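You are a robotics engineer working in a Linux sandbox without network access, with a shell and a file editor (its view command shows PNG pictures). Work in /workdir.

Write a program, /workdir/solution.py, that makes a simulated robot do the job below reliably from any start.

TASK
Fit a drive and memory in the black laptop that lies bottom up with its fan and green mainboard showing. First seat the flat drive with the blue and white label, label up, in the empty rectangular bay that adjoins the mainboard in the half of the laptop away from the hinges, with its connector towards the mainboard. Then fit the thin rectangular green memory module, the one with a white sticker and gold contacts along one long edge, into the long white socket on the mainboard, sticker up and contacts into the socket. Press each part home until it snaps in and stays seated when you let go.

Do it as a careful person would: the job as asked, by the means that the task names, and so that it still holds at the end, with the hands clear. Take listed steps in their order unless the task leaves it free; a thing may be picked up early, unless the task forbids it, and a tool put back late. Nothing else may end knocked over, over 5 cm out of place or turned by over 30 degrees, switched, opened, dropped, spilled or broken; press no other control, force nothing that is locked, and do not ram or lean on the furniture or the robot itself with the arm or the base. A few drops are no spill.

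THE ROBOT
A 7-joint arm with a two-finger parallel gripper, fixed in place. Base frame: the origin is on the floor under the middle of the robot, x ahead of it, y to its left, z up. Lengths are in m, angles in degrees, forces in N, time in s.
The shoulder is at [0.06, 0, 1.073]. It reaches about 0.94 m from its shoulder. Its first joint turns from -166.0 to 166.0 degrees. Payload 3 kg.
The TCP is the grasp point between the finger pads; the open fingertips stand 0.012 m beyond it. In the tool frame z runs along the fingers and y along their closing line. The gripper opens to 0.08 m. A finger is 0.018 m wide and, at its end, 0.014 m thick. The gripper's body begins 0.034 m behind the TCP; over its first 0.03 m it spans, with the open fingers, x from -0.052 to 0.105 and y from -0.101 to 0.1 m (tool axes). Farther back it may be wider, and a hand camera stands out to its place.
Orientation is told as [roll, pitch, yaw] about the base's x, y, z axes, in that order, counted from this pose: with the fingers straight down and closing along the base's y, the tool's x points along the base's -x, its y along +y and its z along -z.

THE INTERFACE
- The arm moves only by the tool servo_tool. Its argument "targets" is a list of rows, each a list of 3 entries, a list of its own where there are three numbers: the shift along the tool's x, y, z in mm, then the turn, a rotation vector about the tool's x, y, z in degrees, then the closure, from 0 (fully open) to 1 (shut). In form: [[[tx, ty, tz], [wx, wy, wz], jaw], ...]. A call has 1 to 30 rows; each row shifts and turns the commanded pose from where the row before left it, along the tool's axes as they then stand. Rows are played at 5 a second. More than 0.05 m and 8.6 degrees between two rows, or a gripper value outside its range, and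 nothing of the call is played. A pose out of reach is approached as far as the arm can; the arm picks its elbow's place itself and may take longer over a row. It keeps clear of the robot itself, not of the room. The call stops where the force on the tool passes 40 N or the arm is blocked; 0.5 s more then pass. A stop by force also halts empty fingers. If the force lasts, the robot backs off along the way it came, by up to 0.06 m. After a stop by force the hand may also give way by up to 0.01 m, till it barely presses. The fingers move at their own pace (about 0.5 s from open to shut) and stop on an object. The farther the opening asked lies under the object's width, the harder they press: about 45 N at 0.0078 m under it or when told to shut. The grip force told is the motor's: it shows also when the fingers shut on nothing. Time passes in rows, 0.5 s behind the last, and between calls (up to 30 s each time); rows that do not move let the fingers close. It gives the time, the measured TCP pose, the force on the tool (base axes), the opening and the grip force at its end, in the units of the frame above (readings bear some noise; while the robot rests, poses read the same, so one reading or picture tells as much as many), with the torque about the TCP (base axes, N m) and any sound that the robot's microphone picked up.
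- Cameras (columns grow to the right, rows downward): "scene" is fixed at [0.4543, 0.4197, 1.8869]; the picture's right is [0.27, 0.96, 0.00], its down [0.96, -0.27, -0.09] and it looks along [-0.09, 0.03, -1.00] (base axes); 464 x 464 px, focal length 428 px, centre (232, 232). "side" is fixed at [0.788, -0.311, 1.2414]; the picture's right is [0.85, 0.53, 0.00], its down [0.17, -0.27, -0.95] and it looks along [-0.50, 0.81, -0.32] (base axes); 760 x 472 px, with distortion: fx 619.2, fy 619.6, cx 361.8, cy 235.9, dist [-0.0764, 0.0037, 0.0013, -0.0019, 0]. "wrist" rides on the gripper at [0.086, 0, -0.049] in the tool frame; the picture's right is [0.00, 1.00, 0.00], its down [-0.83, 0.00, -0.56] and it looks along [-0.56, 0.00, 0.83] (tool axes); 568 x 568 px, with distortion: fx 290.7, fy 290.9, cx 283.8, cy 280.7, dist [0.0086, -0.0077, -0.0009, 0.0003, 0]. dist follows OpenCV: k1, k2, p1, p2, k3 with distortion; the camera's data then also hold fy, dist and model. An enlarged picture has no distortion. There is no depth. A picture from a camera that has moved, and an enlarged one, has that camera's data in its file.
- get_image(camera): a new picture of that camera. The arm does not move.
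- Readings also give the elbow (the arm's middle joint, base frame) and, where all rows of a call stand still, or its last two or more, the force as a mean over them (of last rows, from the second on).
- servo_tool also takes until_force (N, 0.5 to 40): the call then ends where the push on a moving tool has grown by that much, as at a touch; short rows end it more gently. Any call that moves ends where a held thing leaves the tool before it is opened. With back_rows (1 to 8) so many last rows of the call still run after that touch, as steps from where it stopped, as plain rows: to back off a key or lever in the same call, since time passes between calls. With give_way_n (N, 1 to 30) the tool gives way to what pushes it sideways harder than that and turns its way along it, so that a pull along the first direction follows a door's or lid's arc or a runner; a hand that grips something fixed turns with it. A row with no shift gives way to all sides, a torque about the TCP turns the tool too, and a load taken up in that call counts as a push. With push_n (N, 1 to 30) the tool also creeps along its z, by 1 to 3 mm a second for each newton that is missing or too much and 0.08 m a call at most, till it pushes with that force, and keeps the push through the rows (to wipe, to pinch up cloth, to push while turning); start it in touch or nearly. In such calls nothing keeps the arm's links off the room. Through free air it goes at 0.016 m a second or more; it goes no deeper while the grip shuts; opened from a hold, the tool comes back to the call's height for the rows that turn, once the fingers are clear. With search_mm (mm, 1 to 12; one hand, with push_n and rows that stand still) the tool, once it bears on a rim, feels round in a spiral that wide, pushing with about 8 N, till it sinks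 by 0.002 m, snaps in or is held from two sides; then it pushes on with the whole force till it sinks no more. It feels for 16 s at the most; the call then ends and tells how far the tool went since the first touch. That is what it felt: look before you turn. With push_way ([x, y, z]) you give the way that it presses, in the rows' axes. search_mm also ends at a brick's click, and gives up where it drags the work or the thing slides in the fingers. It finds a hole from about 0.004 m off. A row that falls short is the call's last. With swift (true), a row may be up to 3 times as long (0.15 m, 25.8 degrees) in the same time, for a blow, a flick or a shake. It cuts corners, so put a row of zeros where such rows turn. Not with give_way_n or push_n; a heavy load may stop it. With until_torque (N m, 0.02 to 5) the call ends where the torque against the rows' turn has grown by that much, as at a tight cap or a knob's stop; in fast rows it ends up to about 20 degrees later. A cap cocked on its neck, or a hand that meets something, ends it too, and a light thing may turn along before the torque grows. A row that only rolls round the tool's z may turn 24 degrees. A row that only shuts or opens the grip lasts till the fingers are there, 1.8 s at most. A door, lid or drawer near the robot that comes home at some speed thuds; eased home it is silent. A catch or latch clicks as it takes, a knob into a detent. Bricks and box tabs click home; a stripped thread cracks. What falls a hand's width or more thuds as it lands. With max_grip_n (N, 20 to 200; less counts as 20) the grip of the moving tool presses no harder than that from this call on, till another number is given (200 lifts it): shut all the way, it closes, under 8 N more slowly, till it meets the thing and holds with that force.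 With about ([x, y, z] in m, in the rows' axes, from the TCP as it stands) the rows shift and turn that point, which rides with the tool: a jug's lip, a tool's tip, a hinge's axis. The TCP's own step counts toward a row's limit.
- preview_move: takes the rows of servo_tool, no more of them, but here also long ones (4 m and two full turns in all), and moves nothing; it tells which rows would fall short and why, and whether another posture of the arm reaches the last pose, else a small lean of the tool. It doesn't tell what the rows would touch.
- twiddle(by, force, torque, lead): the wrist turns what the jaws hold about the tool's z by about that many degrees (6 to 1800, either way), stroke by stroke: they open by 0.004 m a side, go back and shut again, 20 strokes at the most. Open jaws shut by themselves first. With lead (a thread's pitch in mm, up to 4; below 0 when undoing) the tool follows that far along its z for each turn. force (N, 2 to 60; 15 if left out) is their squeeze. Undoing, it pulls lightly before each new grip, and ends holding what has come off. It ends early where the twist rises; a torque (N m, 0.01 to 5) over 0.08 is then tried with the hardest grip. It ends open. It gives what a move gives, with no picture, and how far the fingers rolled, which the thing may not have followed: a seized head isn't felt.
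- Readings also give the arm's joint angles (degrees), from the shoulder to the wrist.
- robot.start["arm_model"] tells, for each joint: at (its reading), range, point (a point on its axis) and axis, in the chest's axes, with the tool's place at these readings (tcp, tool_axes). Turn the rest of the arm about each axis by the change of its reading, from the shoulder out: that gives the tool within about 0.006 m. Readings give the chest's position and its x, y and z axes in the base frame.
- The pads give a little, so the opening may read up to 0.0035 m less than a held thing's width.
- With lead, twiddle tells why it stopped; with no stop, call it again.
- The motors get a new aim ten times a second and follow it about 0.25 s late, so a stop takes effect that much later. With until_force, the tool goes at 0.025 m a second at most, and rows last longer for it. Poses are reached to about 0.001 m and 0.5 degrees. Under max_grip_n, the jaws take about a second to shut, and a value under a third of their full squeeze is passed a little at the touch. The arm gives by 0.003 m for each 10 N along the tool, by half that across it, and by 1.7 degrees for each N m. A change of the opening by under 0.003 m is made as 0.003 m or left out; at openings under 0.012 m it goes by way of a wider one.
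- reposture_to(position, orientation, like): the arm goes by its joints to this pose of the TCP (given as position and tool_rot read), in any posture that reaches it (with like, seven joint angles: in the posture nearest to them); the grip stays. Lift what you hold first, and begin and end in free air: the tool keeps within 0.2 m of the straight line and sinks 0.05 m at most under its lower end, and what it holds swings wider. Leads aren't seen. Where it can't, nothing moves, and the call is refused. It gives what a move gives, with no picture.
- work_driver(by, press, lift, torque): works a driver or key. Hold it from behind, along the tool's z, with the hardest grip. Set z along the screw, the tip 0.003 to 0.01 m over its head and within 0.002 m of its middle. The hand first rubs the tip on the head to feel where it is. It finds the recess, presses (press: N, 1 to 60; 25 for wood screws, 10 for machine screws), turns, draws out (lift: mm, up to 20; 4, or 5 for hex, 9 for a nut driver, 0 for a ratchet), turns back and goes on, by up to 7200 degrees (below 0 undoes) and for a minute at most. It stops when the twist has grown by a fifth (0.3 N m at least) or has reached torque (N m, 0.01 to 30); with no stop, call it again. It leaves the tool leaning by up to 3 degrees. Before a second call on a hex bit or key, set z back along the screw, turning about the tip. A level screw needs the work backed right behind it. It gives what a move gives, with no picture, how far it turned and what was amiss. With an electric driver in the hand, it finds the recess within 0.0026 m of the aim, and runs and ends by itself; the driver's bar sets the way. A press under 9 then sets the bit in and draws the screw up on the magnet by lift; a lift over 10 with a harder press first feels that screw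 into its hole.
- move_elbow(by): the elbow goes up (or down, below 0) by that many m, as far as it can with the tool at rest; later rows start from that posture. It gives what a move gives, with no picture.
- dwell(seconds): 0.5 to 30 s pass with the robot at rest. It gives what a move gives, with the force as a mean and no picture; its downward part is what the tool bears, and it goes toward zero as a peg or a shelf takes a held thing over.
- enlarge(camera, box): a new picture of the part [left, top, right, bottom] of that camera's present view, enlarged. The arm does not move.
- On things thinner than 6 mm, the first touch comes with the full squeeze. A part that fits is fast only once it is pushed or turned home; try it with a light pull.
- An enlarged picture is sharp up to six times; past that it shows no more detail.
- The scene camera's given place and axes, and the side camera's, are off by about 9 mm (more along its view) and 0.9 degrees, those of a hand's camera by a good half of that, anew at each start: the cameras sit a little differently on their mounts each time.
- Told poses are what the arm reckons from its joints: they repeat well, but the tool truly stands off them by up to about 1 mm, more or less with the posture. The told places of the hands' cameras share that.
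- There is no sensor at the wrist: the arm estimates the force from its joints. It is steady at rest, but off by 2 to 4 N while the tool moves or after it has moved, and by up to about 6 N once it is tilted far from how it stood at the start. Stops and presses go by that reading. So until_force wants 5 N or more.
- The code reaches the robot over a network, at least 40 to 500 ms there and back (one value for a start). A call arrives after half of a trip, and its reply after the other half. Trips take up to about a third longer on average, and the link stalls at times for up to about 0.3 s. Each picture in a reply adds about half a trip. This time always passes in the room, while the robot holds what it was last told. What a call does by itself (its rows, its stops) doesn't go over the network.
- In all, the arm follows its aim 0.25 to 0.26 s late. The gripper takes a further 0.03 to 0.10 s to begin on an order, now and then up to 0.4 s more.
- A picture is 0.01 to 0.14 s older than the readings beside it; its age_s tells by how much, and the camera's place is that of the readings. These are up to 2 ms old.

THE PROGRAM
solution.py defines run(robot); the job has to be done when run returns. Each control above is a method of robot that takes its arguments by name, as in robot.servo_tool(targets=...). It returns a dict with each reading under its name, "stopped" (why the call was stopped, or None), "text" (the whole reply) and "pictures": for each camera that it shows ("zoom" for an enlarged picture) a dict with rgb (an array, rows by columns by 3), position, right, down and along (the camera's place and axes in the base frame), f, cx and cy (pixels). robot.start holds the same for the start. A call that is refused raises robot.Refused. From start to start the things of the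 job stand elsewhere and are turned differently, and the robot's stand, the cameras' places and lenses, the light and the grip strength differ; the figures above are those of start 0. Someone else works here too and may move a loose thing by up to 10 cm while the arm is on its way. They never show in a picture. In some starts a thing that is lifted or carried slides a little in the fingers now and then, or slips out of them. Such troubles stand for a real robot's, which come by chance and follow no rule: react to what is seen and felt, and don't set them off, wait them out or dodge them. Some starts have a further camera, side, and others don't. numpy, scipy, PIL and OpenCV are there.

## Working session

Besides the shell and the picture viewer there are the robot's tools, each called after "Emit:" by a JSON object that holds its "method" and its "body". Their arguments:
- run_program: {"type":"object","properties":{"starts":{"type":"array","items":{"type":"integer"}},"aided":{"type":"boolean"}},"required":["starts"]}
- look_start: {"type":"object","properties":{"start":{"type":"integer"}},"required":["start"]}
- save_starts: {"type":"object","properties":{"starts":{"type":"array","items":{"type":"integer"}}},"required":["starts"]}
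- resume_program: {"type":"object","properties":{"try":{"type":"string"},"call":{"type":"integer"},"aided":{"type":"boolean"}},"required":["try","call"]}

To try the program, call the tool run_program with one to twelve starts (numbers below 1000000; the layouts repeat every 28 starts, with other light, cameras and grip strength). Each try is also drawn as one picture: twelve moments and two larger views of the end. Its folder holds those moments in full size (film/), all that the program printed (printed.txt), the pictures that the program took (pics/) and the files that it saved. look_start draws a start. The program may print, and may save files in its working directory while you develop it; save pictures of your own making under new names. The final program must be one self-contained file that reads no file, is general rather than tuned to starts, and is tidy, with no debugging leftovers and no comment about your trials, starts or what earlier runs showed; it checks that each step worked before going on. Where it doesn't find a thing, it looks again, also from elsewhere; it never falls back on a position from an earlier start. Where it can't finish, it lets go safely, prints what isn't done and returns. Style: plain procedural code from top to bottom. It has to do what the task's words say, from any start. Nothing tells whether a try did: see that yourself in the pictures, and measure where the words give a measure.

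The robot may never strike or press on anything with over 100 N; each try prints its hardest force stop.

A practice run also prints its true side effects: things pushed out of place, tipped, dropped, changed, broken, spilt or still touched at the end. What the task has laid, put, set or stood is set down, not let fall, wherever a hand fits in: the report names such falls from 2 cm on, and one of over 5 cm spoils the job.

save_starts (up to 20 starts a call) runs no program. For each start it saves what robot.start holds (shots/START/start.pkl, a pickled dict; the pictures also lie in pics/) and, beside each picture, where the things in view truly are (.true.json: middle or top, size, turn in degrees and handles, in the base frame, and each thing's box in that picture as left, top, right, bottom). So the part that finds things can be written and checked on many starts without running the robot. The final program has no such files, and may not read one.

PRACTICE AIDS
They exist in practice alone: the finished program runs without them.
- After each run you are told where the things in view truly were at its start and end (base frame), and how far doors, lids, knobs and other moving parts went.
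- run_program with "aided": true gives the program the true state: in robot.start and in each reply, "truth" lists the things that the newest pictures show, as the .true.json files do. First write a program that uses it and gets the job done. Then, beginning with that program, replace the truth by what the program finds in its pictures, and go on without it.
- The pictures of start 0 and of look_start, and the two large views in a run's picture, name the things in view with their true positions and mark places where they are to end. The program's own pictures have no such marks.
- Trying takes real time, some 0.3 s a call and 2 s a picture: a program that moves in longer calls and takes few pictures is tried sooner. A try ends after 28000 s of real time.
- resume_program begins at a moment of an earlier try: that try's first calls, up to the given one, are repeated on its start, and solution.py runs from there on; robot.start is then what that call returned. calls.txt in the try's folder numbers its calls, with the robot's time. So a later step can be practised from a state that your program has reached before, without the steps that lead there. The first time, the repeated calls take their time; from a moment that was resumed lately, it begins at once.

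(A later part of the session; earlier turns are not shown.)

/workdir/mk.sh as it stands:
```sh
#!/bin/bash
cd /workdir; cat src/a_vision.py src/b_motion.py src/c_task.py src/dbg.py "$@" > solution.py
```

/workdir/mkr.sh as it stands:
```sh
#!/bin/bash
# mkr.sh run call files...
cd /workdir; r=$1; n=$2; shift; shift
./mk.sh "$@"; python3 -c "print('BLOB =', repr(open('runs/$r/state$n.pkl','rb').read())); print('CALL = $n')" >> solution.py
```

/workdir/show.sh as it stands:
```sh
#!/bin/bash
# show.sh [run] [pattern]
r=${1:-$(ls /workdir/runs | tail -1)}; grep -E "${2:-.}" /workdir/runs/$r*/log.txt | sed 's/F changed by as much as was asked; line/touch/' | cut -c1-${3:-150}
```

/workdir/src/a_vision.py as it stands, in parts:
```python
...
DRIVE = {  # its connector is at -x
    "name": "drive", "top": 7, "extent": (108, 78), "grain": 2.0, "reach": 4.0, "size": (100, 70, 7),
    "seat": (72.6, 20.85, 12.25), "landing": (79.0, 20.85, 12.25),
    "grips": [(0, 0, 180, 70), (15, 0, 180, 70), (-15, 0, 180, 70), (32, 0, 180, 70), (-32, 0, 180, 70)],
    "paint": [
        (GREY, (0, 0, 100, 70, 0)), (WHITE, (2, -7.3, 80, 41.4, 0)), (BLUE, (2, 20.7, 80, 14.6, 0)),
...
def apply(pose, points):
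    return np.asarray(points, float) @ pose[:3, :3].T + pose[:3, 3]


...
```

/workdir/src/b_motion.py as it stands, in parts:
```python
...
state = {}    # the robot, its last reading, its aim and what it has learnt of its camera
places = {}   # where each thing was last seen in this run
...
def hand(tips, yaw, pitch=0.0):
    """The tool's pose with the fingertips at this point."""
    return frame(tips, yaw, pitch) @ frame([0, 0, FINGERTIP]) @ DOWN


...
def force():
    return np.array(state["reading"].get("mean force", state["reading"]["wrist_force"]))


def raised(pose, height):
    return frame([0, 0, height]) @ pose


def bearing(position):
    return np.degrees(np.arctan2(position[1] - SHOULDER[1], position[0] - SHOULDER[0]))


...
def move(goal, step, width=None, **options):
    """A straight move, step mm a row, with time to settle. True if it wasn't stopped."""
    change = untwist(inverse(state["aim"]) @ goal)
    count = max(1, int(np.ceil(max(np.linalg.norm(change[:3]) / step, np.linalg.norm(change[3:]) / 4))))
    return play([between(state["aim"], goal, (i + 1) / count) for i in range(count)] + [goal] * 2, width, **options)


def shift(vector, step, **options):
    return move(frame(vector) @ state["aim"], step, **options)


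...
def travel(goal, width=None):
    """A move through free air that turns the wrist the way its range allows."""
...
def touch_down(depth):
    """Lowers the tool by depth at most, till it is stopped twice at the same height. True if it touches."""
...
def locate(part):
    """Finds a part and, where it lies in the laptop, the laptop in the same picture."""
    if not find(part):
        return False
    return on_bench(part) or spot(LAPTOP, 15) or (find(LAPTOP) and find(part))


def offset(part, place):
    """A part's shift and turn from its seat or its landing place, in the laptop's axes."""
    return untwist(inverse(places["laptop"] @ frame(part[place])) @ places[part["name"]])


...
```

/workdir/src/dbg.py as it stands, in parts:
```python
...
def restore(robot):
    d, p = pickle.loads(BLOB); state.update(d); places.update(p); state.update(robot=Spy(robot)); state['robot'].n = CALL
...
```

```bash
cd /workdir && ./show.sh; ls runs/$(ls runs | tail -1) | head -50 | tr '\n' ' '
```

```text
 #1 t9 [-27.9 -22.1 250.5] [-0.1, 0.1, -1.9] F [ 0.1 -0.  -1.1] w80.1 g0 q4 104 q7 51  
see laptop #2 q0.93 n2 [-12.05  -5.21  -4.54  -0.07   0.09  -1.53]
> calibrate @2
 #3 t12 [ 54.5  37.8 169.1] [-0.1, 15.1, -24.0] F [ 0.3 -0.1 -0.4] w80.1 g0 q4 86 q7 57  
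see laptop #4 q0.97 n1 [-2.03  0.26  0.82 -0.13  0.18 -0.03]
 #5 t17 [ 12.9 -37.7 194.7] [-0.3, -15.1, 46.3] F [ 0.7  1.2 -0.1] w80.1 g0 q4 125 q7 2  
see laptop #6 q0.97 n1 [ 3.93  1.89 -1.25 -0.28 -0.36  0.01]
 #7 t21 [ 36.8  -3.2 259.7] [-0.2, 0.1, 86.1] F [0.2 0.3 0.5] w80.1 g0 q4 99 q7 -40  
see laptop #8 q0.98 n1 [ 1.44  0.28  0.69  0.08 -0.09  0.01]
 #9 t26 [-25.3  12.9 170.2] [0.0, 14.8, 155.7] F [0.9 0.5 0.7] w80.1 g0 q4 104 q7 -88  
see laptop #10 q0.97 n1 [-1.33  3.65  0.84  0.27  0.01 -0.05]
> fit_drive @10
> locate drive @10
 #11 t30 [-310.2 -190.7  101. ] [0.0, 0.2, 144.7] F [ 0.1  1.3 -0.7] w80.1 g0 q4 129 q7 -54  
see drive #12 q1.00 n2 [-369.57 -207.53  -11.62   -0.24    0.07   -3.44] z 799.9 moved 11.7
  offset seat [-369.57 -207.53  -11.62   -0.24    0.07   -3.44]
> grasp drive @12
grip (0, 0, 180, 70) yaw 180 lean 0 wt 9 53 stretch 453 581 bench 799.2
 #13 t32 [-296.8 -186.4   39.4] [0.2, 0.2, 134.6] F [0.4 0.9 0.9] w80.1 g0 q4 129 q7 -43  
see drive #14 q1.00 n1 [-369.92 -207.46  -11.68   -0.16    0.09   -3.45] z 799.8 moved 0.4
 #15 t34 [-297.3 -186.5   21.5] [0.2, 0.2, 134.6] F [-0.1  1.8  0.1] w80.1 g0 q4 129 q7 -42  
 #16 t38 [-297.9 -185.8   12.2] [0.2, 0.2, 134.6] F [0.  0.6 0.9] w79.8 g0 q4 128 q7 -41 touch 
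 #17 t40 [-297.9 -185.7   12.2] [0.2, 0.2, 134.6] F [0.2 1.8 0.6] w80.1 g0 q4 128 q7 -41 touch 
 #18 t41 [-297.8 -185.8   13. ] [0.2, 0.2, 134.6] F [0.4 1.4 0. ] w80.1 g0 q4 128 q7 -41  
 #19 t42 [-297.7 -186.1   12.7] [0.1, -0.1, 134.6] F [0.8 0.9 0.3] w68.9 g33 q4 129 q7 -41  
> carry drive @19
 #20 t44 [-297.8 -186.3   46.6] [0.1, -0.1, 134.6] F [ 1.3 -0.1 -0.9] w68.9 g32 q4 130 q7 -43  
 #21 t49 [78.8 21.3 47.3] [-0.1, -0.1, 138.1] F [ 1.2  1.8 -1.2] w68.9 g33 q4 99 q7 -90  
see drive #22 q1.00 n1 [ 6.64  0.69 22.46  0.03  0.11 -0.04] z 834.0 moved 0.8
see laptop #22 q0.91 n1 [-0.34  0.7   0.26 -0.1   0.13 -0.01]
  offset landing [ 0.49 -0.05 22.43  0.14 -0.03 -0.03]
 #23 t51 [78.9 20.5 28.1] [-0.1, -0.1, 138.1] F [1.3 2.8 0.2] w68.9 g32 q4 99 q7 -89  
see drive #24 q1.00 n1 [ 6.69 -0.26  3.74  0.13 -0.01 -0.01] z 815.3 moved 0.5
see laptop #24 q0.85 n1 [ 0.19  0.07  0.44 -0.14  0.02  0.05]
  offset landing [ 0.11 -0.44  3.39  0.27 -0.04 -0.06]
 #25 t54 [78.5 20.4 24.9] [-0.1, -0.2, 138.1] F [2.1 1.3 0.9] w68.9 g33 q4 99 q7 -89 touch 
 #26 t55 [78.4 20.5 24.9] [0.0, -0.2, 138.1] F [1.5 1.  0.9] w68.9 g33 q4 99 q7 -89 touch 
> push_drive @26
see drive #27 q1.00 n1 [ 6.38 -0.44 -0.31  0.23  0.08 -0.05] z 811.6 moved 0.6
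see laptop #27 q0.85 n1 [ 0.02 -0.19 -0.28 -0.07 -0.05  0.03]
  offset seat [ 6.39 -0.31 -0.07  0.31  0.13 -0.08]
 #28 t58 [72.5 21.1 25.1] [-0.1, -0.1, 138.1] F [3.4 0.4 0.4] w68.9 g32 q4 99 q7 -88  
 #29 t59 [72.5 20.9 25.1] [-0.1, -0.1, 138.1] F [4.5 1.9 0.1] w68.9 g33 q4 99 q7 -88  
 #30 t61 [72.  20.8 26.2] [0.0, -0.1, 138.1] F [ 4.6 -0.8  3. ] w68.9 g33 q4 99 q7 -88  
 #31 t62 [72.  20.8 26.3] [-0.1, 0.0, 138.1] F [7.  1.  1.9] w68.9 g33 q4 99 q7 -88  
 #32 t64 [71.1 20.9 26.1] [-0.1, 0.0, 138.1] F [7.5 0.3 1.8] w68.9 g33 q4 99 q7 -88  
 #33 t65 [70.  21.1 26.1] [-0.1, 0.0, 138.1] F [ 7.3 -0.2  1.6] w68.9 g32 q4 99 q7 -88  
 #34 t67 [68.4 20.3 26.5] [-0.1, -0.1, 138.1] F [5.8 0.3 2. ] w68.9 g32 q4 99 q7 -88  
 #35 t68 [67.1 20.7 26.2] [-0.1, -0.1, 138.1] F [ 6.5 -1.   2.4] w68.9 g33 q4 99 q7 -88  
> let_go @35
 #36 t70 [67.1 20.7 26.1] [0.0, -0.1, 138.1] F [-0.6 -0.2  0.4] w68.9 g33 q4 99 q7 -88  
 #37 t71 [67.1 20.7 26.1] [0.0, -0.1, 138.1] F [-0.6 -0.4  0.6] w72.8 g0 q4 99 q7 -88  
 #38 t73 [66.4 20.7 60.4] [0.0, -0.1, 138.1] F [-0.   1.2 -1.1] w72.8 g0 q4 100 q7 -88  
> locate drive @38
 #39 t76 [ 57.7  33.8 112.2] [-0.1, 0.0, 105.6] F [ 0.7  1.2 -1.2] w72.8 g0 q4 96 q7 -58  
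see drive #40 q1.00 n2 [-4.7  -0.54  1.58 -0.06 -0.02 -0.09] z 813.3 moved 11.2
see laptop #40 q1.00 n1 [-5.27 -0.18  0.22  0.15  0.02 -0.05]
  offset seat [ 0.55 -0.27  1.34 -0.2  -0.04 -0.04]
> grasp drive @40
grip (0, 0, 180, 70) yaw 180 lean 0 wt 52 52 stretch 581 582 bench 799.2
 #41 t79 [73.2 21.1 52.9] [0.4, 0.1, 137.9] F [ 0.2  0.8 -0.5] w72.8 g0 q4 99 q7 -88  
see drive #42 q1.00 n1 [ 0.53  0.2   1.15 -0.06  0.02 -0.08] z 813.1 moved 0.5
 #43 t81 [73.6 20.7 35.2] [0.4, 0.1, 137.9] F [ 1.   0.8 -0.7] w72.8 g0 q4 99 q7 -87  
 #44 t82 [72.8 20.9 35.1] [0.2, -0.4, 138.4] F [ 1.3  1.6 -0.5] w72.8 g0 q4 99 q7 -88  
 #45 t86 [72.5 21.2 25.5] [0.1, -0.4, 138.4] F [1.6 0.3 0.8] w72.8 g0 q4 99 q7 -88  
 #46 t87 [72.6 21.2 25.5] [0.2, -0.4, 138.4] F [1.4 0.5 0.9] w69.2 g33 q4 99 q7 -88  
> carry drive @46
 #47 t89 [73.  21.3 47.1] [0.2, -0.4, 138.4] F [-0.1  0.2 -1.6] w69.2 g33 q4 99 q7 -88  
 #48 t90 [78.7 20.5 46.4] [0.2, -0.3, 138.4] F [-0.8  0.4 -1.8] w69.2 g33 q4 99 q7 -89  
see drive #49 q1.00 n1 [ 6.58 -0.06 22.03  0.05  0.07 -0.24] z 833.9 moved 0.6
see laptop #49 q0.96 n1 [-0.18  0.74 -0.24  0.1   0.02 -0.08]
  offset landing [ 0.32 -0.63 22.25 -0.05  0.05 -0.17]
 #50 t92 [78.5 19.7 28.4] [0.2, -0.4, 138.4] F [1.6 0.1 0.2] w69.2 g33 q4 99 q7 -88  
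see drive #51 q1.00 n1 [ 6.81 -0.83  3.98 -0.05  0.07 -0.17] z 815.7 moved 0.5
see laptop #51 q0.85 n1 [ 0.38 -0.12 -0.13  0.03  0.06  0.  ]
  offset landing [ 0.01 -0.7   4.18 -0.08  0.01 -0.17]
 #52 t93 [78.8 20.8 28.1] [0.2, -0.4, 138.4] F [ 1.6 -0.  -0.3] w69.2 g33 q4 99 q7 -88  
see drive #53 q1.00 n1 [ 6.82  0.03  4.27 -0.07  0.01 -0.16] z 815.7 moved 0.5
see laptop #53 q0.85 n1 [-0.16 -0.16  0.25 -0.18 -0.07  0.04]
  offset landing [ 0.61  0.08  3.99  0.11  0.07 -0.2 ]
 #54 t95 [78.3 20.6 28. ] [0.2, -0.4, 138.9] F [1.8 0.4 0.2] w69.2 g33 q4 99 q7 -89  
see drive #55 q1.00 n1 [6.06 0.1  3.8  0.11 0.08 0.3 ] z 815.5 moved 0.5
see laptop #55 q0.85 n1 [-0.11  0.24  0.01  0.26  0.08 -0.03]
  offset landing [-0.27 -0.02  3.82 -0.15 -0.    0.34]
 #56 t98 [78.  20.5 24.2] [0.2, -0.3, 138.9] F [1.4 0.1 0. ] w69.2 g33 q4 99 q7 -89 touch 
 #57 t99 [78.1 20.7 24.2] [0.1, -0.3, 138.9] F [ 1.  -0.5  0.3] w69.2 g33 q4 99 q7 -89 touch 
> push_drive @57
see drive #58 q1.00 n1 [ 6.2   0.28 -0.05 -0.18  0.02  0.32] z 811.7 moved 0.3
see laptop #58 q0.82 n1 [ 0.2  -0.21  0.07 -0.41 -0.1   0.09]
  offset seat [ 6.06  0.27 -0.11  0.23  0.12  0.23]
 #59 t102 [72.4 20.8 24.3] [0.2, -0.3, 138.8] F [ 3.8  0.7 -1.4] w69.2 g33 q4 99 q7 -88  
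 #60 t103 [72.3 20.6 24.3] [0.1, -0.2, 138.6] F [ 6.2  1.1 -1.4] w69.2 g33 q4 99 q7 -88  
 #61 t105 [72.4 20.6 24.3] [0.2, -0.2, 138.6] F [ 7.6 -0.2 -1.2] w69.2 g33 q4 99 q7 -88  
 #62 t106 [70.3 20.8 25.5] [0.1, -0.3, 138.7] F [6.7 1.2 0.8] w69.2 g33 q4 99 q7 -88  
 #63 t107 [70.3 20.8 25.5] [0.1, -0.2, 138.7] F [8.3 1.5 0.6] w69.2 g33 q4 99 q7 -88  
 #64 t109 [69.2 21.1 25.5] [0.1, -0.2, 138.7] F [7.9 1.5 0.7] w69.2 g33 q4 99 q7 -88  
 #65 t110 [67.4 20.6 25.8] [0.1, -0.3, 138.8] F [6.6 1.  0.4] w69.2 g33 q4 99 q7 -88  
> let_go @65
 #66 t112 [67.5 20.3 25.8] [0.1, -0.3, 138.8] F [ 2.4  2.7 -1.5] w69.2 g33 q4 99 q7 -88  
 #67 t113 [67.5 20.3 25.9] [0.1, -0.3, 138.8] F [ 0.3  1.1 -0.9] w73.3 g0 q4 99 q7 -88  
 #68 t115 [67.8 20.  60.9] [0.1, -0.3, 138.8] F [-0.   0.8 -0.7] w73.3 g0 q4 100 q7 -88  
> locate drive @68
 #69 t118 [ 58.1  34.1 111.8] [0.1, 0.0, 105.9] F [ 0.5  0.5 -0.5] w73.3 g0 q4 96 q7 -58  
see drive #70 q1.00 n2 [-4.36 -0.58  1.14 -0.01 -0.09  0.17] z 813.0 moved 10.5
see laptop #70 q1.00 n1 [-4.97 -0.31 -0.24  0.18  0.01  0.15]
  offset seat [ 0.66 -0.42  1.33 -0.19 -0.1   0.02]
> grasp drive @70
grip (0, 0, 180, 70) yaw 180 lean 0 wt 52 52 stretch 581 581 bench 799.2
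 #71 t121 [72.9 19.9 52.7] [0.2, 0.1, 138.3] F [-0.3 -0.4 -0.2] w73.3 g0 q4 100 q7 -87  
see drive #72 q1.00 n1 [ 0.7  -0.22  1.45  0.01 -0.02  0.02] z 813.1 moved 0.2
 #73 t123 [73.2 20.4 35. ] [0.2, 0.1, 138.3] F [1.5 1.  0.5] w73.3 g0 q4 99 q7 -86  
 #74 t127 [73.9 20.8 25.8] [0.2, 0.1, 138.3] F [1.3 0.1 0. ] w73.3 g0 q4 99 q7 -86  
 #75 t128 [73.8 20.9 25.8] [0.2, 0.1, 138.3] F [1.2 0.1 0.1] w69.2 g33 q4 99 q7 -86  
> carry drive @75
 #76 t130 [73.8 20.8 46.5] [0.2, 0.1, 138.3] F [ 0.4  0.3 -1. ] w69.2 g33 q4 99 q7 -87  
 #77 t131 [79.6 21.3 47.1] [0.2, 0.1, 138.3] F [-0.9  0.8 -0.4] w69.2 g33 q4 99 q7 -87  
see drive #78 q1.00 n1 [ 6.64  0.55 23.    0.03  0.03 -0.02] z 834.6 moved 0.5
see laptop #78 q1.00 n1 [ 0.01  0.42  0.19  0.09  0.02 -0.05]
  offset landing [ 0.2   0.25 22.8  -0.06  0.01  0.04]
 #79 t133 [79.2 20.6 28.3] [0.2, 0.1, 138.3] F [ 2.   1.5 -1. ] w69.2 g34 q4 99 q7 -87  
see drive #80 q1.00 n1 [ 6.28 -0.16  3.48 -0.05  0.01  0.04] z 815.3 moved 0.5
see laptop #80 q0.85 n1 [ 0.08 -0.07 -0.3  -0.07  0.    0.04]
  offset landing [-0.18 -0.16  3.81  0.03  0.01  0.01]
 #81 t136 [79.2 20.6 24.6] [0.2, 0.1, 138.3] F [0.8 1.  1.2] w69.2 g33 q4 99 q7 -87 touch 
 #82 t137 [79.2 20.7 24.6] [0.2, 0.1, 138.3] F [0.5 1.7 1.2] w69.2 g32 q4 99 q7 -87 touch 
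> push_drive @82
see drive #83 q1.00 n1 [ 6.42  0.1   0.44  0.06  0.11 -0.  ] z 811.9 moved 0.4
see laptop #83 q0.83 n1 [ 0.16 -0.03  0.67 -0.26 -0.02  0.07]
  offset seat [ 6.29 -0.01 -0.17  0.31  0.13 -0.07]
 #84 t140 [73.4 20.6 24.5] [0.2, 0.1, 138.3] F [1.  1.8 0.1] w69.2 g33 q4 99 q7 -86  
 #85 t141 [73.3 20.4 24.5] [0.2, 0.1, 138.2] F [ 3.4  2.8 -0.2] w69.2 g33 q4 99 q7 -86  
 #86 t143 [73.3 20.4 24.5] [0.2, 0.2, 138.2] F [6.3 0.5 0.3] w69.2 g33 q4 99 q7 -86  
 #87 t144 [72.3 20.4 25.6] [0.2, 0.2, 138.3] F [7.  0.1 1.6] w69.2 g33 q4 99 q7 -86  
 #88 t146 [72.  20.5 25.6] [0.2, 0.2, 138.3] F [ 8.1 -0.1  1.7] w69.2 g33 q4 99 q7 -86  
 #89 t147 [71.1 20.4 25.6] [0.2, 0.1, 138.2] F [ 7.6 -1.4  1.4] w69.2 g33 q4 99 q7 -86  
 #90 t149 [70.  20.4 25.6] [0.2, 0.2, 138.3] F [ 7.8 -0.8  0.9] w69.2 g33 q4 99 q7 -86  
 #91 t150 [68.7 20.7 25.8] [0.2, 0.2, 138.3] F [ 8.1 -0.9  0.8] w69.2 g33 q4 99 q7 -86  
> let_go @91
 #92 t152 [68.8 20.8 25.8] [0.2, 0.1, 138.3] F [ 1.  -0.6 -0.4] w69.2 g33 q4 99 q7 -86  
 #93 t153 [68.8 20.8 25.8] [0.2, 0.1, 138.3] F [ 0.7 -0.3 -0.5] w73.3 g0 q4 99 q7 -86  
 #94 t155 [69.  20.3 60.7] [0.2, 0.1, 138.3] F [-1.1  0.6 -1.1] w73.3 g0 q4 100 q7 -86  
> locate drive @94
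 #95 t158 [ 57.3  33.8 112.2] [-0.1, -0.1, 106.5] F [ 0.3 -0.2 -0.6] w73.3 g0 q4 96 q7 -57  
see drive #96 q1.00 n2 [-4.33 -0.35  1.06  0.01 -0.07 -0.06] z 813.2 moved 10.7
see laptop #96 q1.00 n1 [-4.96 -0.24 -0.37  0.23  0.05 -0.01]
  offset seat [ 0.61 -0.04  1.41 -0.22 -0.12 -0.05]
> grasp drive @96
grip (0, 0, 180, 70) yaw 180 lean 0 wt 51 52 stretch 581 581 bench 799.2
 #97 t161 [73.3 20.8 52.8] [0.2, 0.1, 138.2] F [0.9 0.3 0.6] w73.3 g0 q4 100 q7 -86  
see drive #98 q1.00 n1 [ 0.71  0.21  1.13 -0.03 -0.04 -0.07] z 812.9 moved 0.4
 #99 t163 [73.1 21.2 34. ] [0.2, 0.1, 138.2] F [0.7 0.5 0.2] w73.3 g0 q4 99 q7 -85  
 #100 t166 [73.1 21.5 25.7] [0.2, 0.1, 138.2] F [ 0.4 -0.   1. ] w73.3 g0 q4 99 q7 -85  
 #101 t168 [73.1 21.3 25.7] [0.2, 0.1, 138.2] F [ 0.7 -0.9  1. ] w69.2 g33 q4 99 q7 -85  
> carry drive @101
 #102 t169 [73.2 21.1 46.5] [0.2, 0.1, 138.2] F [ 0.7  0.7 -2.2] w69.2 g33 q4 99 q7 -86  
 #103 t171 [78.4 20.6 46. ] [0.2, 0.1, 138.2] F [ 0.3  0.7 -1.3] w69.2 g33 q4 99 q7 -86  
see drive #104 q1.00 n1 [ 5.99 -0.12 21.7   0.04  0.04 -0.44] z 833.5 moved 0.5
see laptop #104 q1.00 n1 [-0.    0.32 -0.11  0.11 -0.03 -0.05]
  offset landing [-0.41 -0.31 21.72 -0.07  0.07 -0.39]
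 #105 t173 [78.7 21.3 27.3] [0.2, 0.1, 138.2] F [ 1.8  0.2 -0.2] w69.2 g33 q4 99 q7 -86  
see drive #106 q1.00 n1 [ 6.23  0.41  2.81 -0.07  0.06 -0.38] z 814.5 moved 0.3
see laptop #106 q0.85 n1 [ 0.12  0.03  0.05 -0.2  -0.04  0.05]
  offset landing [-0.26  0.25  2.78  0.13  0.1  -0.43]
 #107 t175 [78.3 21.3 24.7] [0.2, 0.1, 138.2] F [2.  0.7 1. ] w69.2 g33 q4 99 q7 -86 touch 
 #108 t177 [78.2 21.3 24.7] [0.2, 0.1, 138.2] F [2.3 0.1 0.5] w69.2 g33 q4 99 q7 -86 touch 
> push_drive @108
see drive #109 q1.00 n1 [ 6.19  0.19  0.01  0.11  0.12 -0.44] z 811.8 moved 0.5
see laptop #109 q0.81 n1 [ 0.24 -0.02  0.17 -0.05  0.    0.02]
  offset seat [ 5.96  0.16 -0.14  0.16  0.11 -0.46]
 #110 t179 [72.5 20.5 24.5] [0.2, 0.1, 138.2] F [ 2.8  1.  -1.1] w69.2 g33 q4 99 q7 -85  
 #111 t181 [72.4 20.9 24.5] [0.2, 0.1, 138.3] F [ 4.6  0.6 -0.8] w69.2 g33 q4 99 q7 -85  
 #112 t182 [72.4 20.9 24.5] [0.2, 0.2, 138.3] F [ 6.9  0.9 -0.8] w69.2 g33 q4 99 q7 -85  
 #113 t184 [72.1 20.8 24.7] [0.2, 0.3, 138.3] F [ 8.3  1.2 -1. ] w69.2 g33 q4 99 q7 -85  
 #114 t185 [70.8 20.8 25.6] [0.2, 0.2, 138.3] F [8.2 0.1 1. ] w69.2 g34 q4 99 q7 -85  
 #115 t187 [70.1 21.  25.7] [0.2, 0.2, 138.3] F [ 9.3 -0.4  1.1] w69.2 g33 q4 99 q7 -85  
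 #116 t188 [68.8 21.  25.6] [0.2, 0.2, 138.3] F [ 9.8 -0.2  1.8] w69.2 g32 q4 99 q7 -85  
 #117 t190 [68.2 21.1 25.5] [0.2, 0.2, 138.3] F [ 9.8 -0.1  1.6] w69.2 g33 q4 99 q7 -85  
 #118 t191 [66.7 21.3 25.7] [0.2, 0.2, 138.3] F [9.  0.1 1.6] w69.2 g34 q4 99 q7 -84  
> let_go @118
 #119 t193 [66.8 21.2 25.6] [0.2, 0.1, 138.2] F [ 2.4  0.3 -0.1] w69.2 g33 q4 99 q7 -84  
 #120 t194 [66.8 21.4 24.6] [0.2, 0.1, 138.2] F [ 1.5  0.7 -0.2] w73.3 g0 q4 99 q7 -84  
 #121 t196 [66.2 22.  60.3] [0.2, 0.2, 138.3] F [ 1.3 -0.1  0.4] w73.3 g0 q4 99 q7 -85  
> locate drive @121
 #122 t199 [ 57.2  34.5 112.1] [0.0, 0.0, 106.8] F [ 0.3 -0.1 -0.9] w73.3 g0 q4 96 q7 -56  
see drive #123 q1.00 n2 [-5.39  0.32  0.96 -0.02 -0.05 -0.38] z 812.9 moved 11.4
see laptop #123 q1.00 n1 [-6.08  0.26 -0.43  0.18  0.02  0.  ]
  offset seat [ 0.69  0.09  1.35 -0.19 -0.07 -0.39]
> grasp drive @123
grip (0, 0, 180, 70) yaw 180 lean 0 wt 50 51 stretch 581 581 bench 799.2
 #124 t202 [72.8 21.6 51.6] [0.5, 0.0, 137.8] F [-0.3  1.4  0.8] w73.3 g0 q4 99 q7 -84  
see drive #125 q1.00 n1 [ 0.77  0.46  1.56 -0.03  0.02 -0.43] z 813.1 moved 0.4
 #126 t204 [72.6 21.5 34.3] [0.5, 0.0, 137.8] F [-0.3  0.9 -0.8] w73.3 g0 q4 99 q7 -84  
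 #127 t205 [74.  22.  34.9] [-0.2, -0.2, 138.3] F [ 0.6  0.7 -0.5] w73.3 g0 q4 99 q7 -85  
 #128 t208 [74.  21.5 26.1] [-0.2, -0.2, 138.3] F [-0.1  2.1  0.8] w73.3 g0 q4 99 q7 -84  
 #129 t210 [74.  21.3 26.2] [-0.2, -0.2, 138.3] F [-0.4  1.9  0.5] w69.2 g33 q4 99 q7 -84  
> carry drive @129
 #130 t211 [73.7 21.4 46.4] [-0.2, -0.2, 138.3] F [0.7 0.5 0. ] w69.2 g33 q4 100 q7 -85  
 #131 t213 [79.3 21.1 46.2] [-0.2, -0.2, 138.3] F [ 0.   1.5 -0.6] w69.2 g33 q4 99 q7 -85  
see drive #132 q1.00 n1 [ 6.45  0.45 21.65 -0.07  0.01 -0.51] z 833.2 moved 0.5
see laptop #132 q1.00 n1 [ 0.29  0.42  0.25  0.11  0.01 -0.04]
  offset landing [-0.26  0.15 21.37 -0.18  0.01 -0.47]
 #133 t215 [78.8 21.1 28.5] [-0.2, -0.2, 138.3] F [0.6 1.3 1.4] w69.2 g33 q4 99 q7 -85  
see drive #134 q1.00 n1 [ 5.84  0.4   3.57 -0.18  0.02 -0.46] z 815.4 moved 0.2
see laptop #134 q0.85 n1 [-0.14 -0.02  0.15 -0.11  0.02  0.02]
  offset landing [-0.42  0.37  3.5  -0.07 -0.   -0.47]
 #135 t218 [78.8 21.  24.7] [-0.3, -0.1, 138.7] F [0.4 1.2 0.9] w69.2 g33 q4 99 q7 -85 touch 
 #136 t219 [78.7 21.1 24.7] [-0.3, -0.1, 138.7] F [0.4 1.4 0.9] w69.2 g34 q4 99 q7 -85 touch 
> push_drive @136
see drive #137 q1.00 n1 [ 5.99  0.48  0.03  0.06  0.07 -0.12] z 811.9 moved 0.4
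< truncated lines 210-290 >
....2 21.  24.1] [-0.1, -0.3, 138.7] F [0.8 0.2 0.8] w69.2 g33 q4 99 q7 -84 touch 
> push_drive @191
see drive #192 q1.00 n1 [ 6.34  0.05 -0.14  0.13  0.09 -0.23] z 812.0 moved 0.4
see laptop #192 q0.85 n1 [ 0.24 -0.25  0.07 -0.16 -0.04  0.07]
  offset seat [ 6.14  0.18 -0.2   0.29  0.13 -0.3 ]
 #193 t305 [73.4 20.8 24.1] [-0.1, -0.4, 138.7] F [ 4.6  2.  -0.1] w69.2 g33 q4 99 q7 -83  
 #194 t306 [73.4 20.8 24.1] [-0.1, -0.3, 138.7] F [6.8 1.5 0.2] w69.2 g33 q4 99 q7 -83  
 #195 t308 [73.3 20.7 24.3] [-0.1, -0.3, 138.7] F [8.7 2.1 0.8] w69.2 g34 q4 99 q7 -83  
 #196 t309 [71.8 20.9 25.2] [-0.1, -0.3, 138.8] F [7.1 0.4 2.9] w69.2 g33 q4 99 q7 -83  
 #197 t311 [71.1 20.9 25.2] [-0.1, -0.3, 138.8] F [8.7 0.6 2.9] w69.2 g34 q4 99 q7 -83  
 #198 t312 [70.4 20.9 25.3] [0.0, -0.3, 138.8] F [ 8.6 -0.1  2.4] w69.2 g33 q4 99 q7 -83  
 #199 t314 [68.5 21.  25.1] [-0.1, -0.3, 138.7] F [8.3 1.  2.2] w69.2 g33 q4 99 q7 -82  
> let_go @199
 #200 t315 [68.5 20.9 25.1] [-0.1, -0.3, 138.7] F [4.4 1.5 0.3] w69.2 g33 q4 99 q7 -82  
 #201 t316 [67.6 21.1 25.3] [-0.1, -0.3, 138.7] F [ 1.4 -0.4  0.3] w73.3 g0 q4 99 q7 -82  
 #202 t318 [68.1 20.8 61.1] [-0.1, -0.3, 138.7] F [1.  0.4 0. ] w73.3 g0 q4 100 q7 -83  
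> locate drive @202
 #203 t321 [ 57.2  33.6 111.8] [0.0, 0.0, 108.5] F [ 1.7  0.2 -0.3] w73.3 g0 q4 96 q7 -55  
see drive #204 q1.00 n2 [-4.14 -0.17  0.8   0.11 -0.   -0.26] z 813.0 moved 10.3
see laptop #204 q1.00 n1 [-4.79  0.05 -0.59  0.3   0.07 -0.07]
  offset seat [ 0.61 -0.06  1.37 -0.19 -0.07 -0.19]
> grasp drive @204
grip (0, 0, 180, 70) yaw 180 lean 0 wt 49 50 stretch 580 580 bench 799.2
 #205 t324 [72.7 20.7 52.7] [0.5, -0.1, 138.1] F [1.5 2.5 0. ] w73.3 g0 q4 99 q7 -82  
see drive #206 q1.00 n1 [ 0.63  0.33  1.57 -0.03 -0.01 -0.21] z 813.2 moved 0.4
 #207 t326 [72.9 20.6 34.8] [0.5, -0.1, 138.1] F [ 1.7  0.5 -0.3] w73.3 g0 q4 99 q7 -82  
 #208 t327 [73.3 21.4 34.8] [-0.2, -0.3, 138.6] F [2.4 0.3 0.2] w73.3 g0 q4 99 q7 -82  
 #209 t330 [72.8 21.9 25. ] [-0.2, -0.3, 138.6] F [2.4 0.4 0.6] w73.3 g0 q4 99 q7 -82  
 #210 t332 [72.8 21.5 25. ] [-0.2, -0.3, 138.6] F [2.3 0.9 0.9] w69.2 g33 q4 99 q7 -82  
> carry drive @210
 #211 t333 [73.2 21.1 45.2] [-0.2, -0.3, 138.6] F [ 1.8  0.2 -1.4] w69.2 g33 q4 100 q7 -82  
 #212 t335 [78.2 21.  44.9] [-0.2, -0.3, 138.6] F [ 1.1  1.2 -0.2] w69.2 g33 q4 100 q7 -83  
see drive #213 q1.00 n1 [ 5.79  0.41 21.68  0.04  0.03 -0.4 ] z 833.3 moved 0.7
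see laptop #213 q0.91 n1 [-0.2   0.7   0.23  0.1  -0.02 -0.05]
  offset landing [-0.41 -0.16 21.4  -0.06  0.05 -0.35]
 #214 t337 [78.3 20.2 25.9] [-0.2, -0.3, 138.6] F [ 0.6 -0.1 -0.6] w69.2 g34 q4 99 q7 -82  
see drive #215 q1.00 n1 [ 6.28 -0.43  2.12 -0.06  0.07 -0.35] z 814.0 moved 0.4
see laptop #215 q0.85 n1 [ 0.17 -0.31  0.09 -0.24 -0.01  0.06]
  offset landing [-0.26 -0.27  2.11  0.17  0.08 -0.42]
 #216 t340 [78.4 20.9 23.6] [-0.2, -0.2, 138.6] F [-0.4  0.   0.9] w69.2 g33 q4 99 q7 -82 touch 
 #217 t341 [78.2 20.8 23.6] [-0.2, -0.2, 138.6] F [ 0.  -0.5  0.8] w69.2 g33 q4 99 q7 -82 touch 
> push_drive @217
see drive #218 q1.00 n1 [ 5.96  0.09 -0.08  0.17  0.12 -0.44] z 811.8 moved 0.3
see laptop #218 q0.83 n1 [-0.02  0.11  0.09 -0.1  -0.    0.03]
  offset seat [ 5.98 -0.08 -0.14  0.27  0.13 -0.47]
 #219 t344 [72.7 20.8 23.7] [-0.2, -0.2, 138.7] F [1.8 0.4 0.5] w69.2 g33 q4 99 q7 -82  
 #220 t345 [72.7 20.8 23.7] [-0.2, -0.2, 138.7] F [5.3 0.7 0.3] w69.2 g33 q4 99 q7 -82  
 #221 t347 [72.6 20.7 23.8] [-0.2, -0.1, 138.6] F [7.5 1.6 0.2] w69.2 g34 q4 99 q7 -82  
 #222 t348 [71.3 21.  25. ] [-0.2, -0.1, 138.7] F [6.5 0.  1.5] w69.2 g33 q4 99 q7 -82  
 #223 t350 [70.9 21.1 25. ] [-0.2, -0.2, 138.7] F [ 8.2 -0.1  1.8] w69.2 g33 q4 99 q7 -82  
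 #224 t351 [69.6 20.3 24.9] [-0.2, -0.2, 138.7] F [7.4 1.3 1.5] w69.2 g33 q4 99 q7 -82  
 #225 t352 [68.7 20.6 24.8] [-0.1, -0.1, 138.8] F [ 8.1 -0.2  1.4] w69.2 g34 q4 99 q7 -82  
 #226 t354 [67.3 20.4 24.7] [-0.2, -0.1, 138.7] F [7.5 1.9 1.4] w69.2 g33 q4 99 q7 -81  
> let_go @226
 #227 t355 [67.3 20.3 24.7] [-0.2, -0.1, 138.6] F [ 3.8  2.5 -0.3] w69.2 g33 q4 99 q7 -81  
 #228 t356 [66.5 20.7 24.9] [-0.2, -0.2, 138.6] F [1.2 1.6 0. ] w73.3 g0 q4 99 q7 -81  
 #229 t358 [66.3 20.2 60.9] [-0.2, -0.1, 138.6] F [ 0.7 -0.2  0.6] w73.3 g0 q4 100 q7 -82  
> locate drive @229
 #230 t361 [ 56.2  33.1 112. ] [-0.2, -0.3, 108.9] F [ 1.6 -0.6 -1.7] w73.3 g0 q4 96 q7 -55  
see drive #231 q1.00 n2 [-5.   -0.63  1.15  0.07 -0.02 -0.38] z 813.1 moved 11.1
see laptop #231 q1.00 n1 [-5.67 -0.17 -0.22  0.25  0.05 -0.08]
  offset seat [ 0.63 -0.29  1.35 -0.18 -0.07 -0.3 ]
> grasp drive @231
grip (0, 0, 180, 70) yaw 180 lean 0 wt 49 49 stretch 580 580 bench 799.2
 #232 t364 [73.  20.5 53.6] [0.3, -0.3, 138.2] F [0.8 1.1 0.5] w73.3 g0 q4 99 q7 -82  
see drive #233 q1.00 n1 [ 0.98 -0.36  1.5  -0.06 -0.03 -0.32] z 813.3 moved 0.4
 #234 t366 [73.3 20.5 35.1] [0.3, -0.3, 138.1] F [1.5 0.9 0.3] w73.3 g0 q4 99 q7 -81  
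 #235 t369 [73.4 20.1 26. ] [0.3, -0.3, 138.1] F [1.7 1.1 1.2] w73.3 g0 q4 99 q7 -81  
 #236 t371 [73.5 20.4 26. ] [0.3, -0.2, 138.1] F [1.6 1.4 1.7] w69.2 g33 q4 99 q7 -81  
> carry drive @236
 #237 t373 [73.3 20.4 47.3] [0.3, -0.2, 138.1] F [ 0.3  0.1 -1.6] w69.2 g33 q4 99 q7 -81  
 #238 t375 [78.2 20.3 46.5] [0.3, -0.2, 138.1] F [0.4 1.1 0.6] w69.2 g33 q4 99 q7 -82  
see drive #239 q1.00 n1 [ 5.79 -0.99 21.83  0.08  0.05 -0.23] z 833.6 moved 0.5
see laptop #239 q0.91 n1 [ 0.12  0.09 -0.03  0.09 -0.03 -0.06]
  offset landing [-0.73 -0.95 21.79 -0.01  0.08 -0.17]
 #240 t377 [78.1 20.3 28.4] [0.3, -0.2, 138.1] F [1.6 0.  0. ] w69.2 g33 q4 99 q7 -81  
see drive #241 q1.00 n1 [ 5.97 -0.43  3.59 -0.02  0.09 -0.2 ] z 815.4 moved 0.5
see laptop #241 q0.85 n1 [ 0.26  0.12  0.06 -0.07  0.01 -0.02]
  offset landing [-0.7  -0.54  3.58  0.05  0.08 -0.18]
 #242 t379 [78.  20.9 28.8] [0.3, -0.3, 138.1] F [ 0.7 -0.5 -0.5] w69.2 g33 q4 99 q7 -81  
see drive #243 q1.00 n1 [ 6.15 -0.01  3.98  0.06  0.09 -0.18] z 815.8 moved 0.3
see laptop #243 q0.85 n1 [ 0.11 -0.04 -0.02 -0.01  0.    0.01]
  offset landing [-0.36  0.02  4.01  0.08  0.08 -0.18]
 #244 t381 [78.3 20.9 24.8] [0.2, -0.2, 138.1] F [0. 0. 1.] w69.2 g34 q4 99 q7 -81 touch 
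 #245 t383 [78.3 21.  24.8] [0.3, -0.2, 138.1] F [ 0.6 -0.2  0.7] w69.2 g33 q4 99 q7 -81 touch 
> push_drive @245
see drive #246 q1.00 n1 [ 6.1   0.22  0.1   0.12  0.1  -0.22] z 811.9 moved 0.4
see laptop #246 q0.80 n7 [ 0.39 -0.22  0.53 -0.24 -0.51 -0.41]
  offset seat [ 5.67  0.95 -1.03  0.35  0.61  0.19]
 #247 t386 [72.2 21.5 24.9] [0.2, -0.2, 138.2] F [ 0.8 -0.6  0.1] w69.2 g33 q4 99 q7 -81  
 #248 t387 [72.  21.9 24.9] [0.3, -0.2, 138.2] F [ 2.7 -0.6  0.9] w69.2 g33 q4 99 q7 -81  
 #249 t389 [72.1 21.8 25. ] [0.3, 0.0, 138.3] F [ 5.9 -0.2  1. ] w69.2 g32 q4 99 q7 -81  
 #250 t391 [71.  21.6 26.2] [0.3, 0.0, 138.3] F [ 6.2 -0.3  2.4] w69.2 g33 q4 99 q7 -81  
 #251 t392 [71.  21.6 26.3] [0.3, 0.0, 138.3] F [7.7 0.5 2.1] w69.2 g33 q4 99 q7 -80  
 #252 t394 [70.  21.8 26. ] [0.3, 0.0, 138.3] F [8.1 0.1 2.1] w69.2 g33 q4 99 q7 -80  
 #253 t395 [67.9 22.  26.1] [0.3, 0.0, 138.3] F [8.6 0.7 2.1] w69.2 g33 q4 99 q7 -80  
> let_go @253
 #254 t396 [68.  21.4 26.2] [0.2, -0.1, 138.3] F [ 3.5  2.2 -0.3] w69.2 g33 q4 99 q7 -80  
 #255 t398 [67.  21.3 26. ] [0.2, -0.1, 138.3] F [ 0.1  1.1 -0.1] w73.1 g0 q4 99 q7 -80  
 #256 t400 [67.5 21.4 61.5] [0.2, -0.1, 138.3] F [ 1.8 -0.3 -1.1] w73.1 g0 q4 100 q7 -81  
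> locate drive @256
 #257 t402 [ 55.6  33.3 112.3] [0.0, -0.2, 109.4] F [ 0.7  1.3 -0.1] w73.1 g0 q4 96 q7 -55  
see drive #258 q1.00 n2 [-3.74 -0.02  0.17 -0.03  0.41 -0.19] z 813.0 moved 9.5
see laptop #258 q1.00 n1 [-4.65  0.01 -0.62  0.2   0.49  0.49]
  offset seat [ 0.97 -0.61  1.34 -0.22 -0.08 -0.68]
> grasp drive @258
grip (0, 0, 180, 70) yaw 180 lean 0 wt 48 49 stretch 580 580 bench 799.2
 #259 t405 [73.  20.  53.4] [0.4, -0.2, 137.6] F [2.6 1.1 1.2] w73.1 g0 q4 100 q7 -80  
see drive #260 q1.00 n1 [ 1.06 -0.36  1.36 -0.01  0.02 -0.7 ] z 813.1 moved 0.3
 #261 t407 [73.  20.2 35.1] [0.4, -0.2, 137.6] F [ 1.7 -0.5  1.2] w73.1 g0 q4 99 q7 -80  
 #262 t408 [73.3 20.9 35.2] [0.0, 0.0, 138.1] F [ 1.5 -1.1  0.9] w73.1 g0 q4 99 q7 -80  
 #263 t412 [73.5 20.6 25.7] [0.0, 0.0, 138.1] F [ 1.9  0.3 -0.5] w73.1 g0 q4 99 q7 -80  
 #264 t413 [73.6 20.7 25.8] [-0.1, 0.0, 138.1] F [ 1.9  0.4 -0.4] w68.9 g33 q4 99 q7 -80  
> carry drive @264
 #265 t415 [73.1 20.6 47.9] [-0.1, 0.0, 138.1] F [ 2.2 -0.7 -0.5] w68.9 g34 q4 100 q7 -80  
 #266 t417 [78.3 21.1 48.2] [-0.1, 0.0, 138.6] F [ 1.  -1.3 -0.9] w68.9 g33 q4 100 q7 -81  
see drive #267 q1.00 n1 [ 5.81  0.02 23.7  -0.03  0.01 -0.2 ] z 835.4 moved 0.1
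see laptop #267 q0.96 n1 [ 0.07  0.37  0.24  0.11 -0.01 -0.04]
  offset landing [-0.67 -0.22 23.41 -0.13  0.01 -0.16]
 #268 t419 [78.5 20.9 30.1] [-0.1, 0.0, 138.6] F [1.  0.1 1.1] w68.9 g34 q4 99 q7 -81  
see drive #269 q1.00 n1 [ 5.94  0.1   5.51 -0.15 -0.   -0.17] z 817.5 moved 0.3
see laptop #269 q0.92 n1 [ 0.04  0.02  0.07  0.1   0.05 -0.03]
  offset landing [-0.52  0.16  5.47 -0.24 -0.05 -0.14]
 #270 t421 [78.3 20.7 24.8] [-0.1, 0.1, 138.6] F [ 1.6 -0.5  1.3] w68.9 g33 q4 99 q7 -81 touch 
 #271 t423 [78.3 21.  24.8] [-0.1, 0.1, 138.6] F [ 0.8 -0.8  1.1] w68.9 g33 q4 99 q7 -81 touch 
> push_drive @271
see drive #272 q1.00 n1 [ 6.26  0.42 -0.12 -0.29  0.   -0.14] z 811.9 moved 0.6
see laptop #272 q0.85 n1 [ 0.45  0.07  0.01 -0.38 -0.07  0.14]
  offset seat [ 5.87  0.08 -0.09  0.09  0.08 -0.27]
 #273 t425 [72.6 20.2 24.8] [-0.1, 0.1, 138.7] F [4.  0.  1.2] w68.9 g33 q4 99 q7 -80  
 #274 t427 [72.5 20.3 24.8] [-0.1, 0.1, 138.7] F [6.7 0.  1.2] w68.9 g33 q4 99 q7 -80  
 #275 t428 [72.5 20.3 24.9] [-0.1, 0.1, 138.7] F [ 8.1 -1.6  1.7] w68.9 g33 q4 99 q7 -80  
 #276 t429 [71.1 19.8 25. ] [-0.2, 0.1, 138.6] F [ 9.  -1.   2.1] w69.2 g33 q4 100 q7 -80  {'heard': 'snap'}
> let_go @276
 #277 t431 [70.9 19.8 25. ] [-0.3, 0.1, 138.6] F [4.5 2.5 0.3] w69.2 g33 q4 100 q7 -80  
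 #278 t432 [70.3 19.1 25. ] [-0.3, 0.1, 138.6] F [0.8 0.4 1. ] w73.1 g0 q4 100 q7 -80  
 #279 t434 [70.2 18.9 60.3] [-0.3, 0.1, 138.6] F [ 0.2 -0.6 -1.1] w73.1 g0 q4 100 q7 -81  
> locate drive @279
 #280 t437 [ 56.5  32.8 112.5] [0.1, -0.1, 109.5] F [ 1.6 -0.3 -0.7] w73.1 g0 q4 96 q7 -54  
see drive #281 q1.00 n2 [-1.49 -1.12 -0.01 -0.05 -0.04 -0.23] z 812.0 moved 7.5
see laptop #281 q1.00 n1 [-2.5  -0.7  -0.18  0.21  0.04 -0.13]
  offset seat [ 0.95 -0.2   0.15 -0.26 -0.08 -0.1 ]
> grasp drive @281
grip (0, 0, 180, 70) yaw 180 lean 0 wt 48 49 stretch 580 579 bench 799.2
 #282 t440 [72.8 20.4 51.8] [0.3, -0.1, 138.2] F [0.3 1.  0.6] w73.1 g0 q4 100 q7 -80  
see drive #283 q1.00 n1 [ 1.13  0.14  0.06 -0.08 -0.   -0.13] z 811.9 moved 0.4
 #284 t442 [73.  20.6 34.1] [0.2, -0.1, 138.2] F [0.  1.2 0.4] w73.1 g0 q4 99 q7 -80  
 #285 t443 [73.4 21.3 33.1] [0.3, -0.1, 138.2] F [0.6 1.3 0.9] w73.1 g0 q4 99 q7 -80  
 #286 t446 [73.9 21.  24.7] [0.3, -0.1, 138.2] F [0.4 0.6 0.8] w73.1 g0 q4 99 q7 -80  
 #287 t447 [74.  21.1 24.7] [0.4, -0.1, 138.2] F [0.3 0.8 0.5] w69.2 g33 q4 99 q7 -80  
> push_drive @287
see drive #288 q1.00 n1 [ 1.2   0.17  0.12 -0.    0.02 -0.16] z 812.0 moved 0.1
see laptop #288 q0.85 n1 [ 0.36  0.38  0.12  0.03  0.03 -0.05]
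  offset seat [ 0.82 -0.14  0.02 -0.03 -0.01 -0.11]
 #289 t449 [73.6 20.7 24.7] [0.4, -0.1, 138.2] F [ 2.2 -1.   1. ] w69.2 g33 q4 99 q7 -80  
 #290 t450 [73.6 20.7 24.7] [0.4, 0.0, 138.2] F [4.5 0.6 0.6] w69.2 g33 q4 99 q7 -80  
 #291 t452 [73.5 20.7 24.7] [0.4, 0.0, 138.2] F [6.8 1.9 0.6] w69.2 g33 q4 99 q7 -80  
 #292 t453 [72.8 20.7 24.8] [0.4, 0.0, 138.2] F [7.3 0.4 0.2] w69.2 g33 q4 99 q7 -80  
 #293 t454 [71.8 20.6 25.1] [0.4, 0.0, 138.2] F [7.4 0.2 0.5] w69.2 g33 q4 99 q7 -80  
 #294 t456 [70.1 20.6 24.8] [0.5, 0.0, 138.2] F [7.4 0.5 0.3] w69.2 g33 q4 99 q7 -79  
 #295 t457 [69.1 20.4 24.8] [0.5, 0.0, 138.1] F [6.3 0.3 1. ] w69.2 g32 q4 99 q7 -79  
 #296 t459 [67.8 20.2 24.9] [0.5, 0.0, 138.1] F [5.8 0.1 0.9] w69.2 g33 q4 99 q7 -79  
> let_go @296
 #297 t460 [67.8 20.2 24.9] [0.5, 0.0, 138.1] F [1.1 3.8 0.6] w69.2 g32 q4 99 q7 -79  
 #298 t462 [67.2 19.5 25.1] [0.5, 0.0, 138.1] F [0.5 0.5 0.7] w73.1 g0 q4 99 q7 -79  
 #299 t464 [67.1 19.7 61.1] [0.5, 0.0, 138.1] F [ 0.  -0.9 -1. ] w73.1 g0 q4 100 q7 -80  
> locate drive @299
 #300 t466 [ 51.   32.1 112.1] [0.0, 0.0, 110.1] F [-0.1  0.6 -0.7] w73.1 g0 q4 97 q7 -54  
see drive #301 q1.00 n2 [-5.14 -1.08 -0.12 -0.24 -0.12 -0.2 ] z 811.8 moved 6.0
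see laptop #301 q1.00 n1 [-6.1  -0.76 -0.3  -0.03 -0.04 -0.09]
  offset seat [ 0.93 -0.21  0.13 -0.2  -0.08 -0.11]
> grasp drive @301
grip (0, 0, 180, 70) yaw 180 lean 0 wt 48 48 stretch 579 578 bench 799.2
 #302 t469 [73.  20.  51.7] [0.5, 0.0, 138.0] F [-0.1  0.1  0.8] w73.1 g0 q4 100 q7 -79  
see drive #303 q1.00 n1 [ 1.03  0.06  0.44 -0.05 -0.   -0.12] z 812.1 moved 0.4
 #304 t471 [73.1 20.2 34.3] [0.4, 0.0, 138.0] F [-0.   0.6  0.5] w73.1 g0 q4 99 q7 -79  
 #305 t472 [73.5 21.  34.2] [0.2, -0.5, 138.5] F [ 0.5 -0.1 -0.1] w73.1 g0 q4 99 q7 -80  
 #306 t476 [73.8 21.1 24.9] [0.2, -0.5, 138.5] F [ 1.4 -0.1 -0.6] w73.1 g0 q4 99 q7 -80  
 #307 t477 [74.  21.1 24.6] [0.0, -0.3, 138.4] F [ 3.7 -2.7  0. ] w69.2 g33 q4 99 q7 -79  
> push_drive @307
see drive #308 q1.00 n1 [ 0.99  0.15  0.15 -0.02  0.01 -0.14] z 811.9 moved 0.3
see laptop #308 q0.91 n1 [ 0.07  0.35  0.14  0.08  0.06 -0.04]
  offset seat [ 0.9  -0.14  0.06 -0.09 -0.04 -0.1 ]
 #309 t478 [73.9 20.8 24.6] [0.0, -0.3, 138.4] F [ 4.6  0.7 -0.5] w69.2 g33 q4 100 q7 -79  
 #310 t480 [73.9 20.8 24.6] [0.0, -0.3, 138.4] F [ 6.  -0.9 -0.4] w69.2 g32 q4 99 q7 -79  
 #311 t481 [73.7 20.8 24.6] [0.0, -0.3, 138.4] F [ 8.   0.5 -0.5] w69.2 g33 q4 100 q7 -79  
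 #312 t482 [72.  20.6 24.5] [0.0, -0.3, 138.3] F [ 7.7 -1.2 -0.6] w69.2 g33 q4 100 q7 -79  
 #313 t484 [71.  20.5 24.5] [0.0, -0.3, 138.3] F [ 8.  -0.9 -1.1] w69.2 g33 q4 100 q7 -79  
 #314 t485 [70.3 20.4 24.6] [0.0, -0.2, 138.3] F [ 7.9  0.2 -0.9] w69.2 g33 q4 100 q7 -79  
 #315 t486 [68.5 20.2 24.4] [0.0, -0.2, 138.3] F [ 6.8 -0.5 -0.3] w69.2 g33 q4 100 q7 -79  
> let_go @315
 #316 t488 [68.5 20.2 24.4] [0.0, -0.2, 138.3] F [ 4.   2.2 -0.7] w69.2 g34 q4 100 q7 -79  
 #317 t489 [67.5 19.3 24.6] [0.0, -0.3, 138.3] F [ 0.4  0.8 -0.2] w73.3 g0 q4 100 q7 -78  
 #318 t491 [67.5 20.  60.7] [0.0, -0.2, 138.3] F [ 2.  -0.4  0.3] w73.3 g0 q4 100 q7 -80  
< fit_drive FALSE
 #319 t495 [ 68.   19.7 161.6] [0.0, -0.2, 138.3] F [0.  1.6 0.5] w73.3 g0 q4 98 q7 -82  
calls.txt film film.png log.txt pics printed.txt solution.py state10.pkl state101.pkl state108.pkl state12.pkl state121.pkl state123.pkl state129.pkl state136.pkl state149.pkl state151.pkl state156.pkl state163.pkl state176.pkl state178.pkl state184.pkl state19.pkl state191.pkl state202.pkl state204.pkl state210.pkl state217.pkl state229.pkl state231.pkl state236.pkl state245.pkl state256.pkl state258.pkl state26.pkl state264.pkl state271.pkl state279.pkl state281.pkl state287.pkl state299.pkl state301.pkl state307.pkl state38.pkl state40.pkl state46.pkl state57.pkl state68.pkl state70.pkl state75.pkl 
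```

```bash
cd /workdir && cat > src/exp5.py <<'E'

def run(robot):
    restore(robot)
    D = places['drive']; point = apply(D, [0, 0, 7])
    goal = hand(point, bearing(point) + 45)
    travel(raised(goal, 20), width=0); move(raised(goal, 4), 5)
    touch_down(10)
    s = state['snaps']
    for i in range(14):
        shift([0, 0, -1.5], 0.75)
        if state['snaps'] > s or force()[2] > 30: break
    locate(DRIVE); offset(DRIVE, 'seat')
E
./mkr.sh 017_start23 40 src/exp5.py
```

```text
(no output)
```

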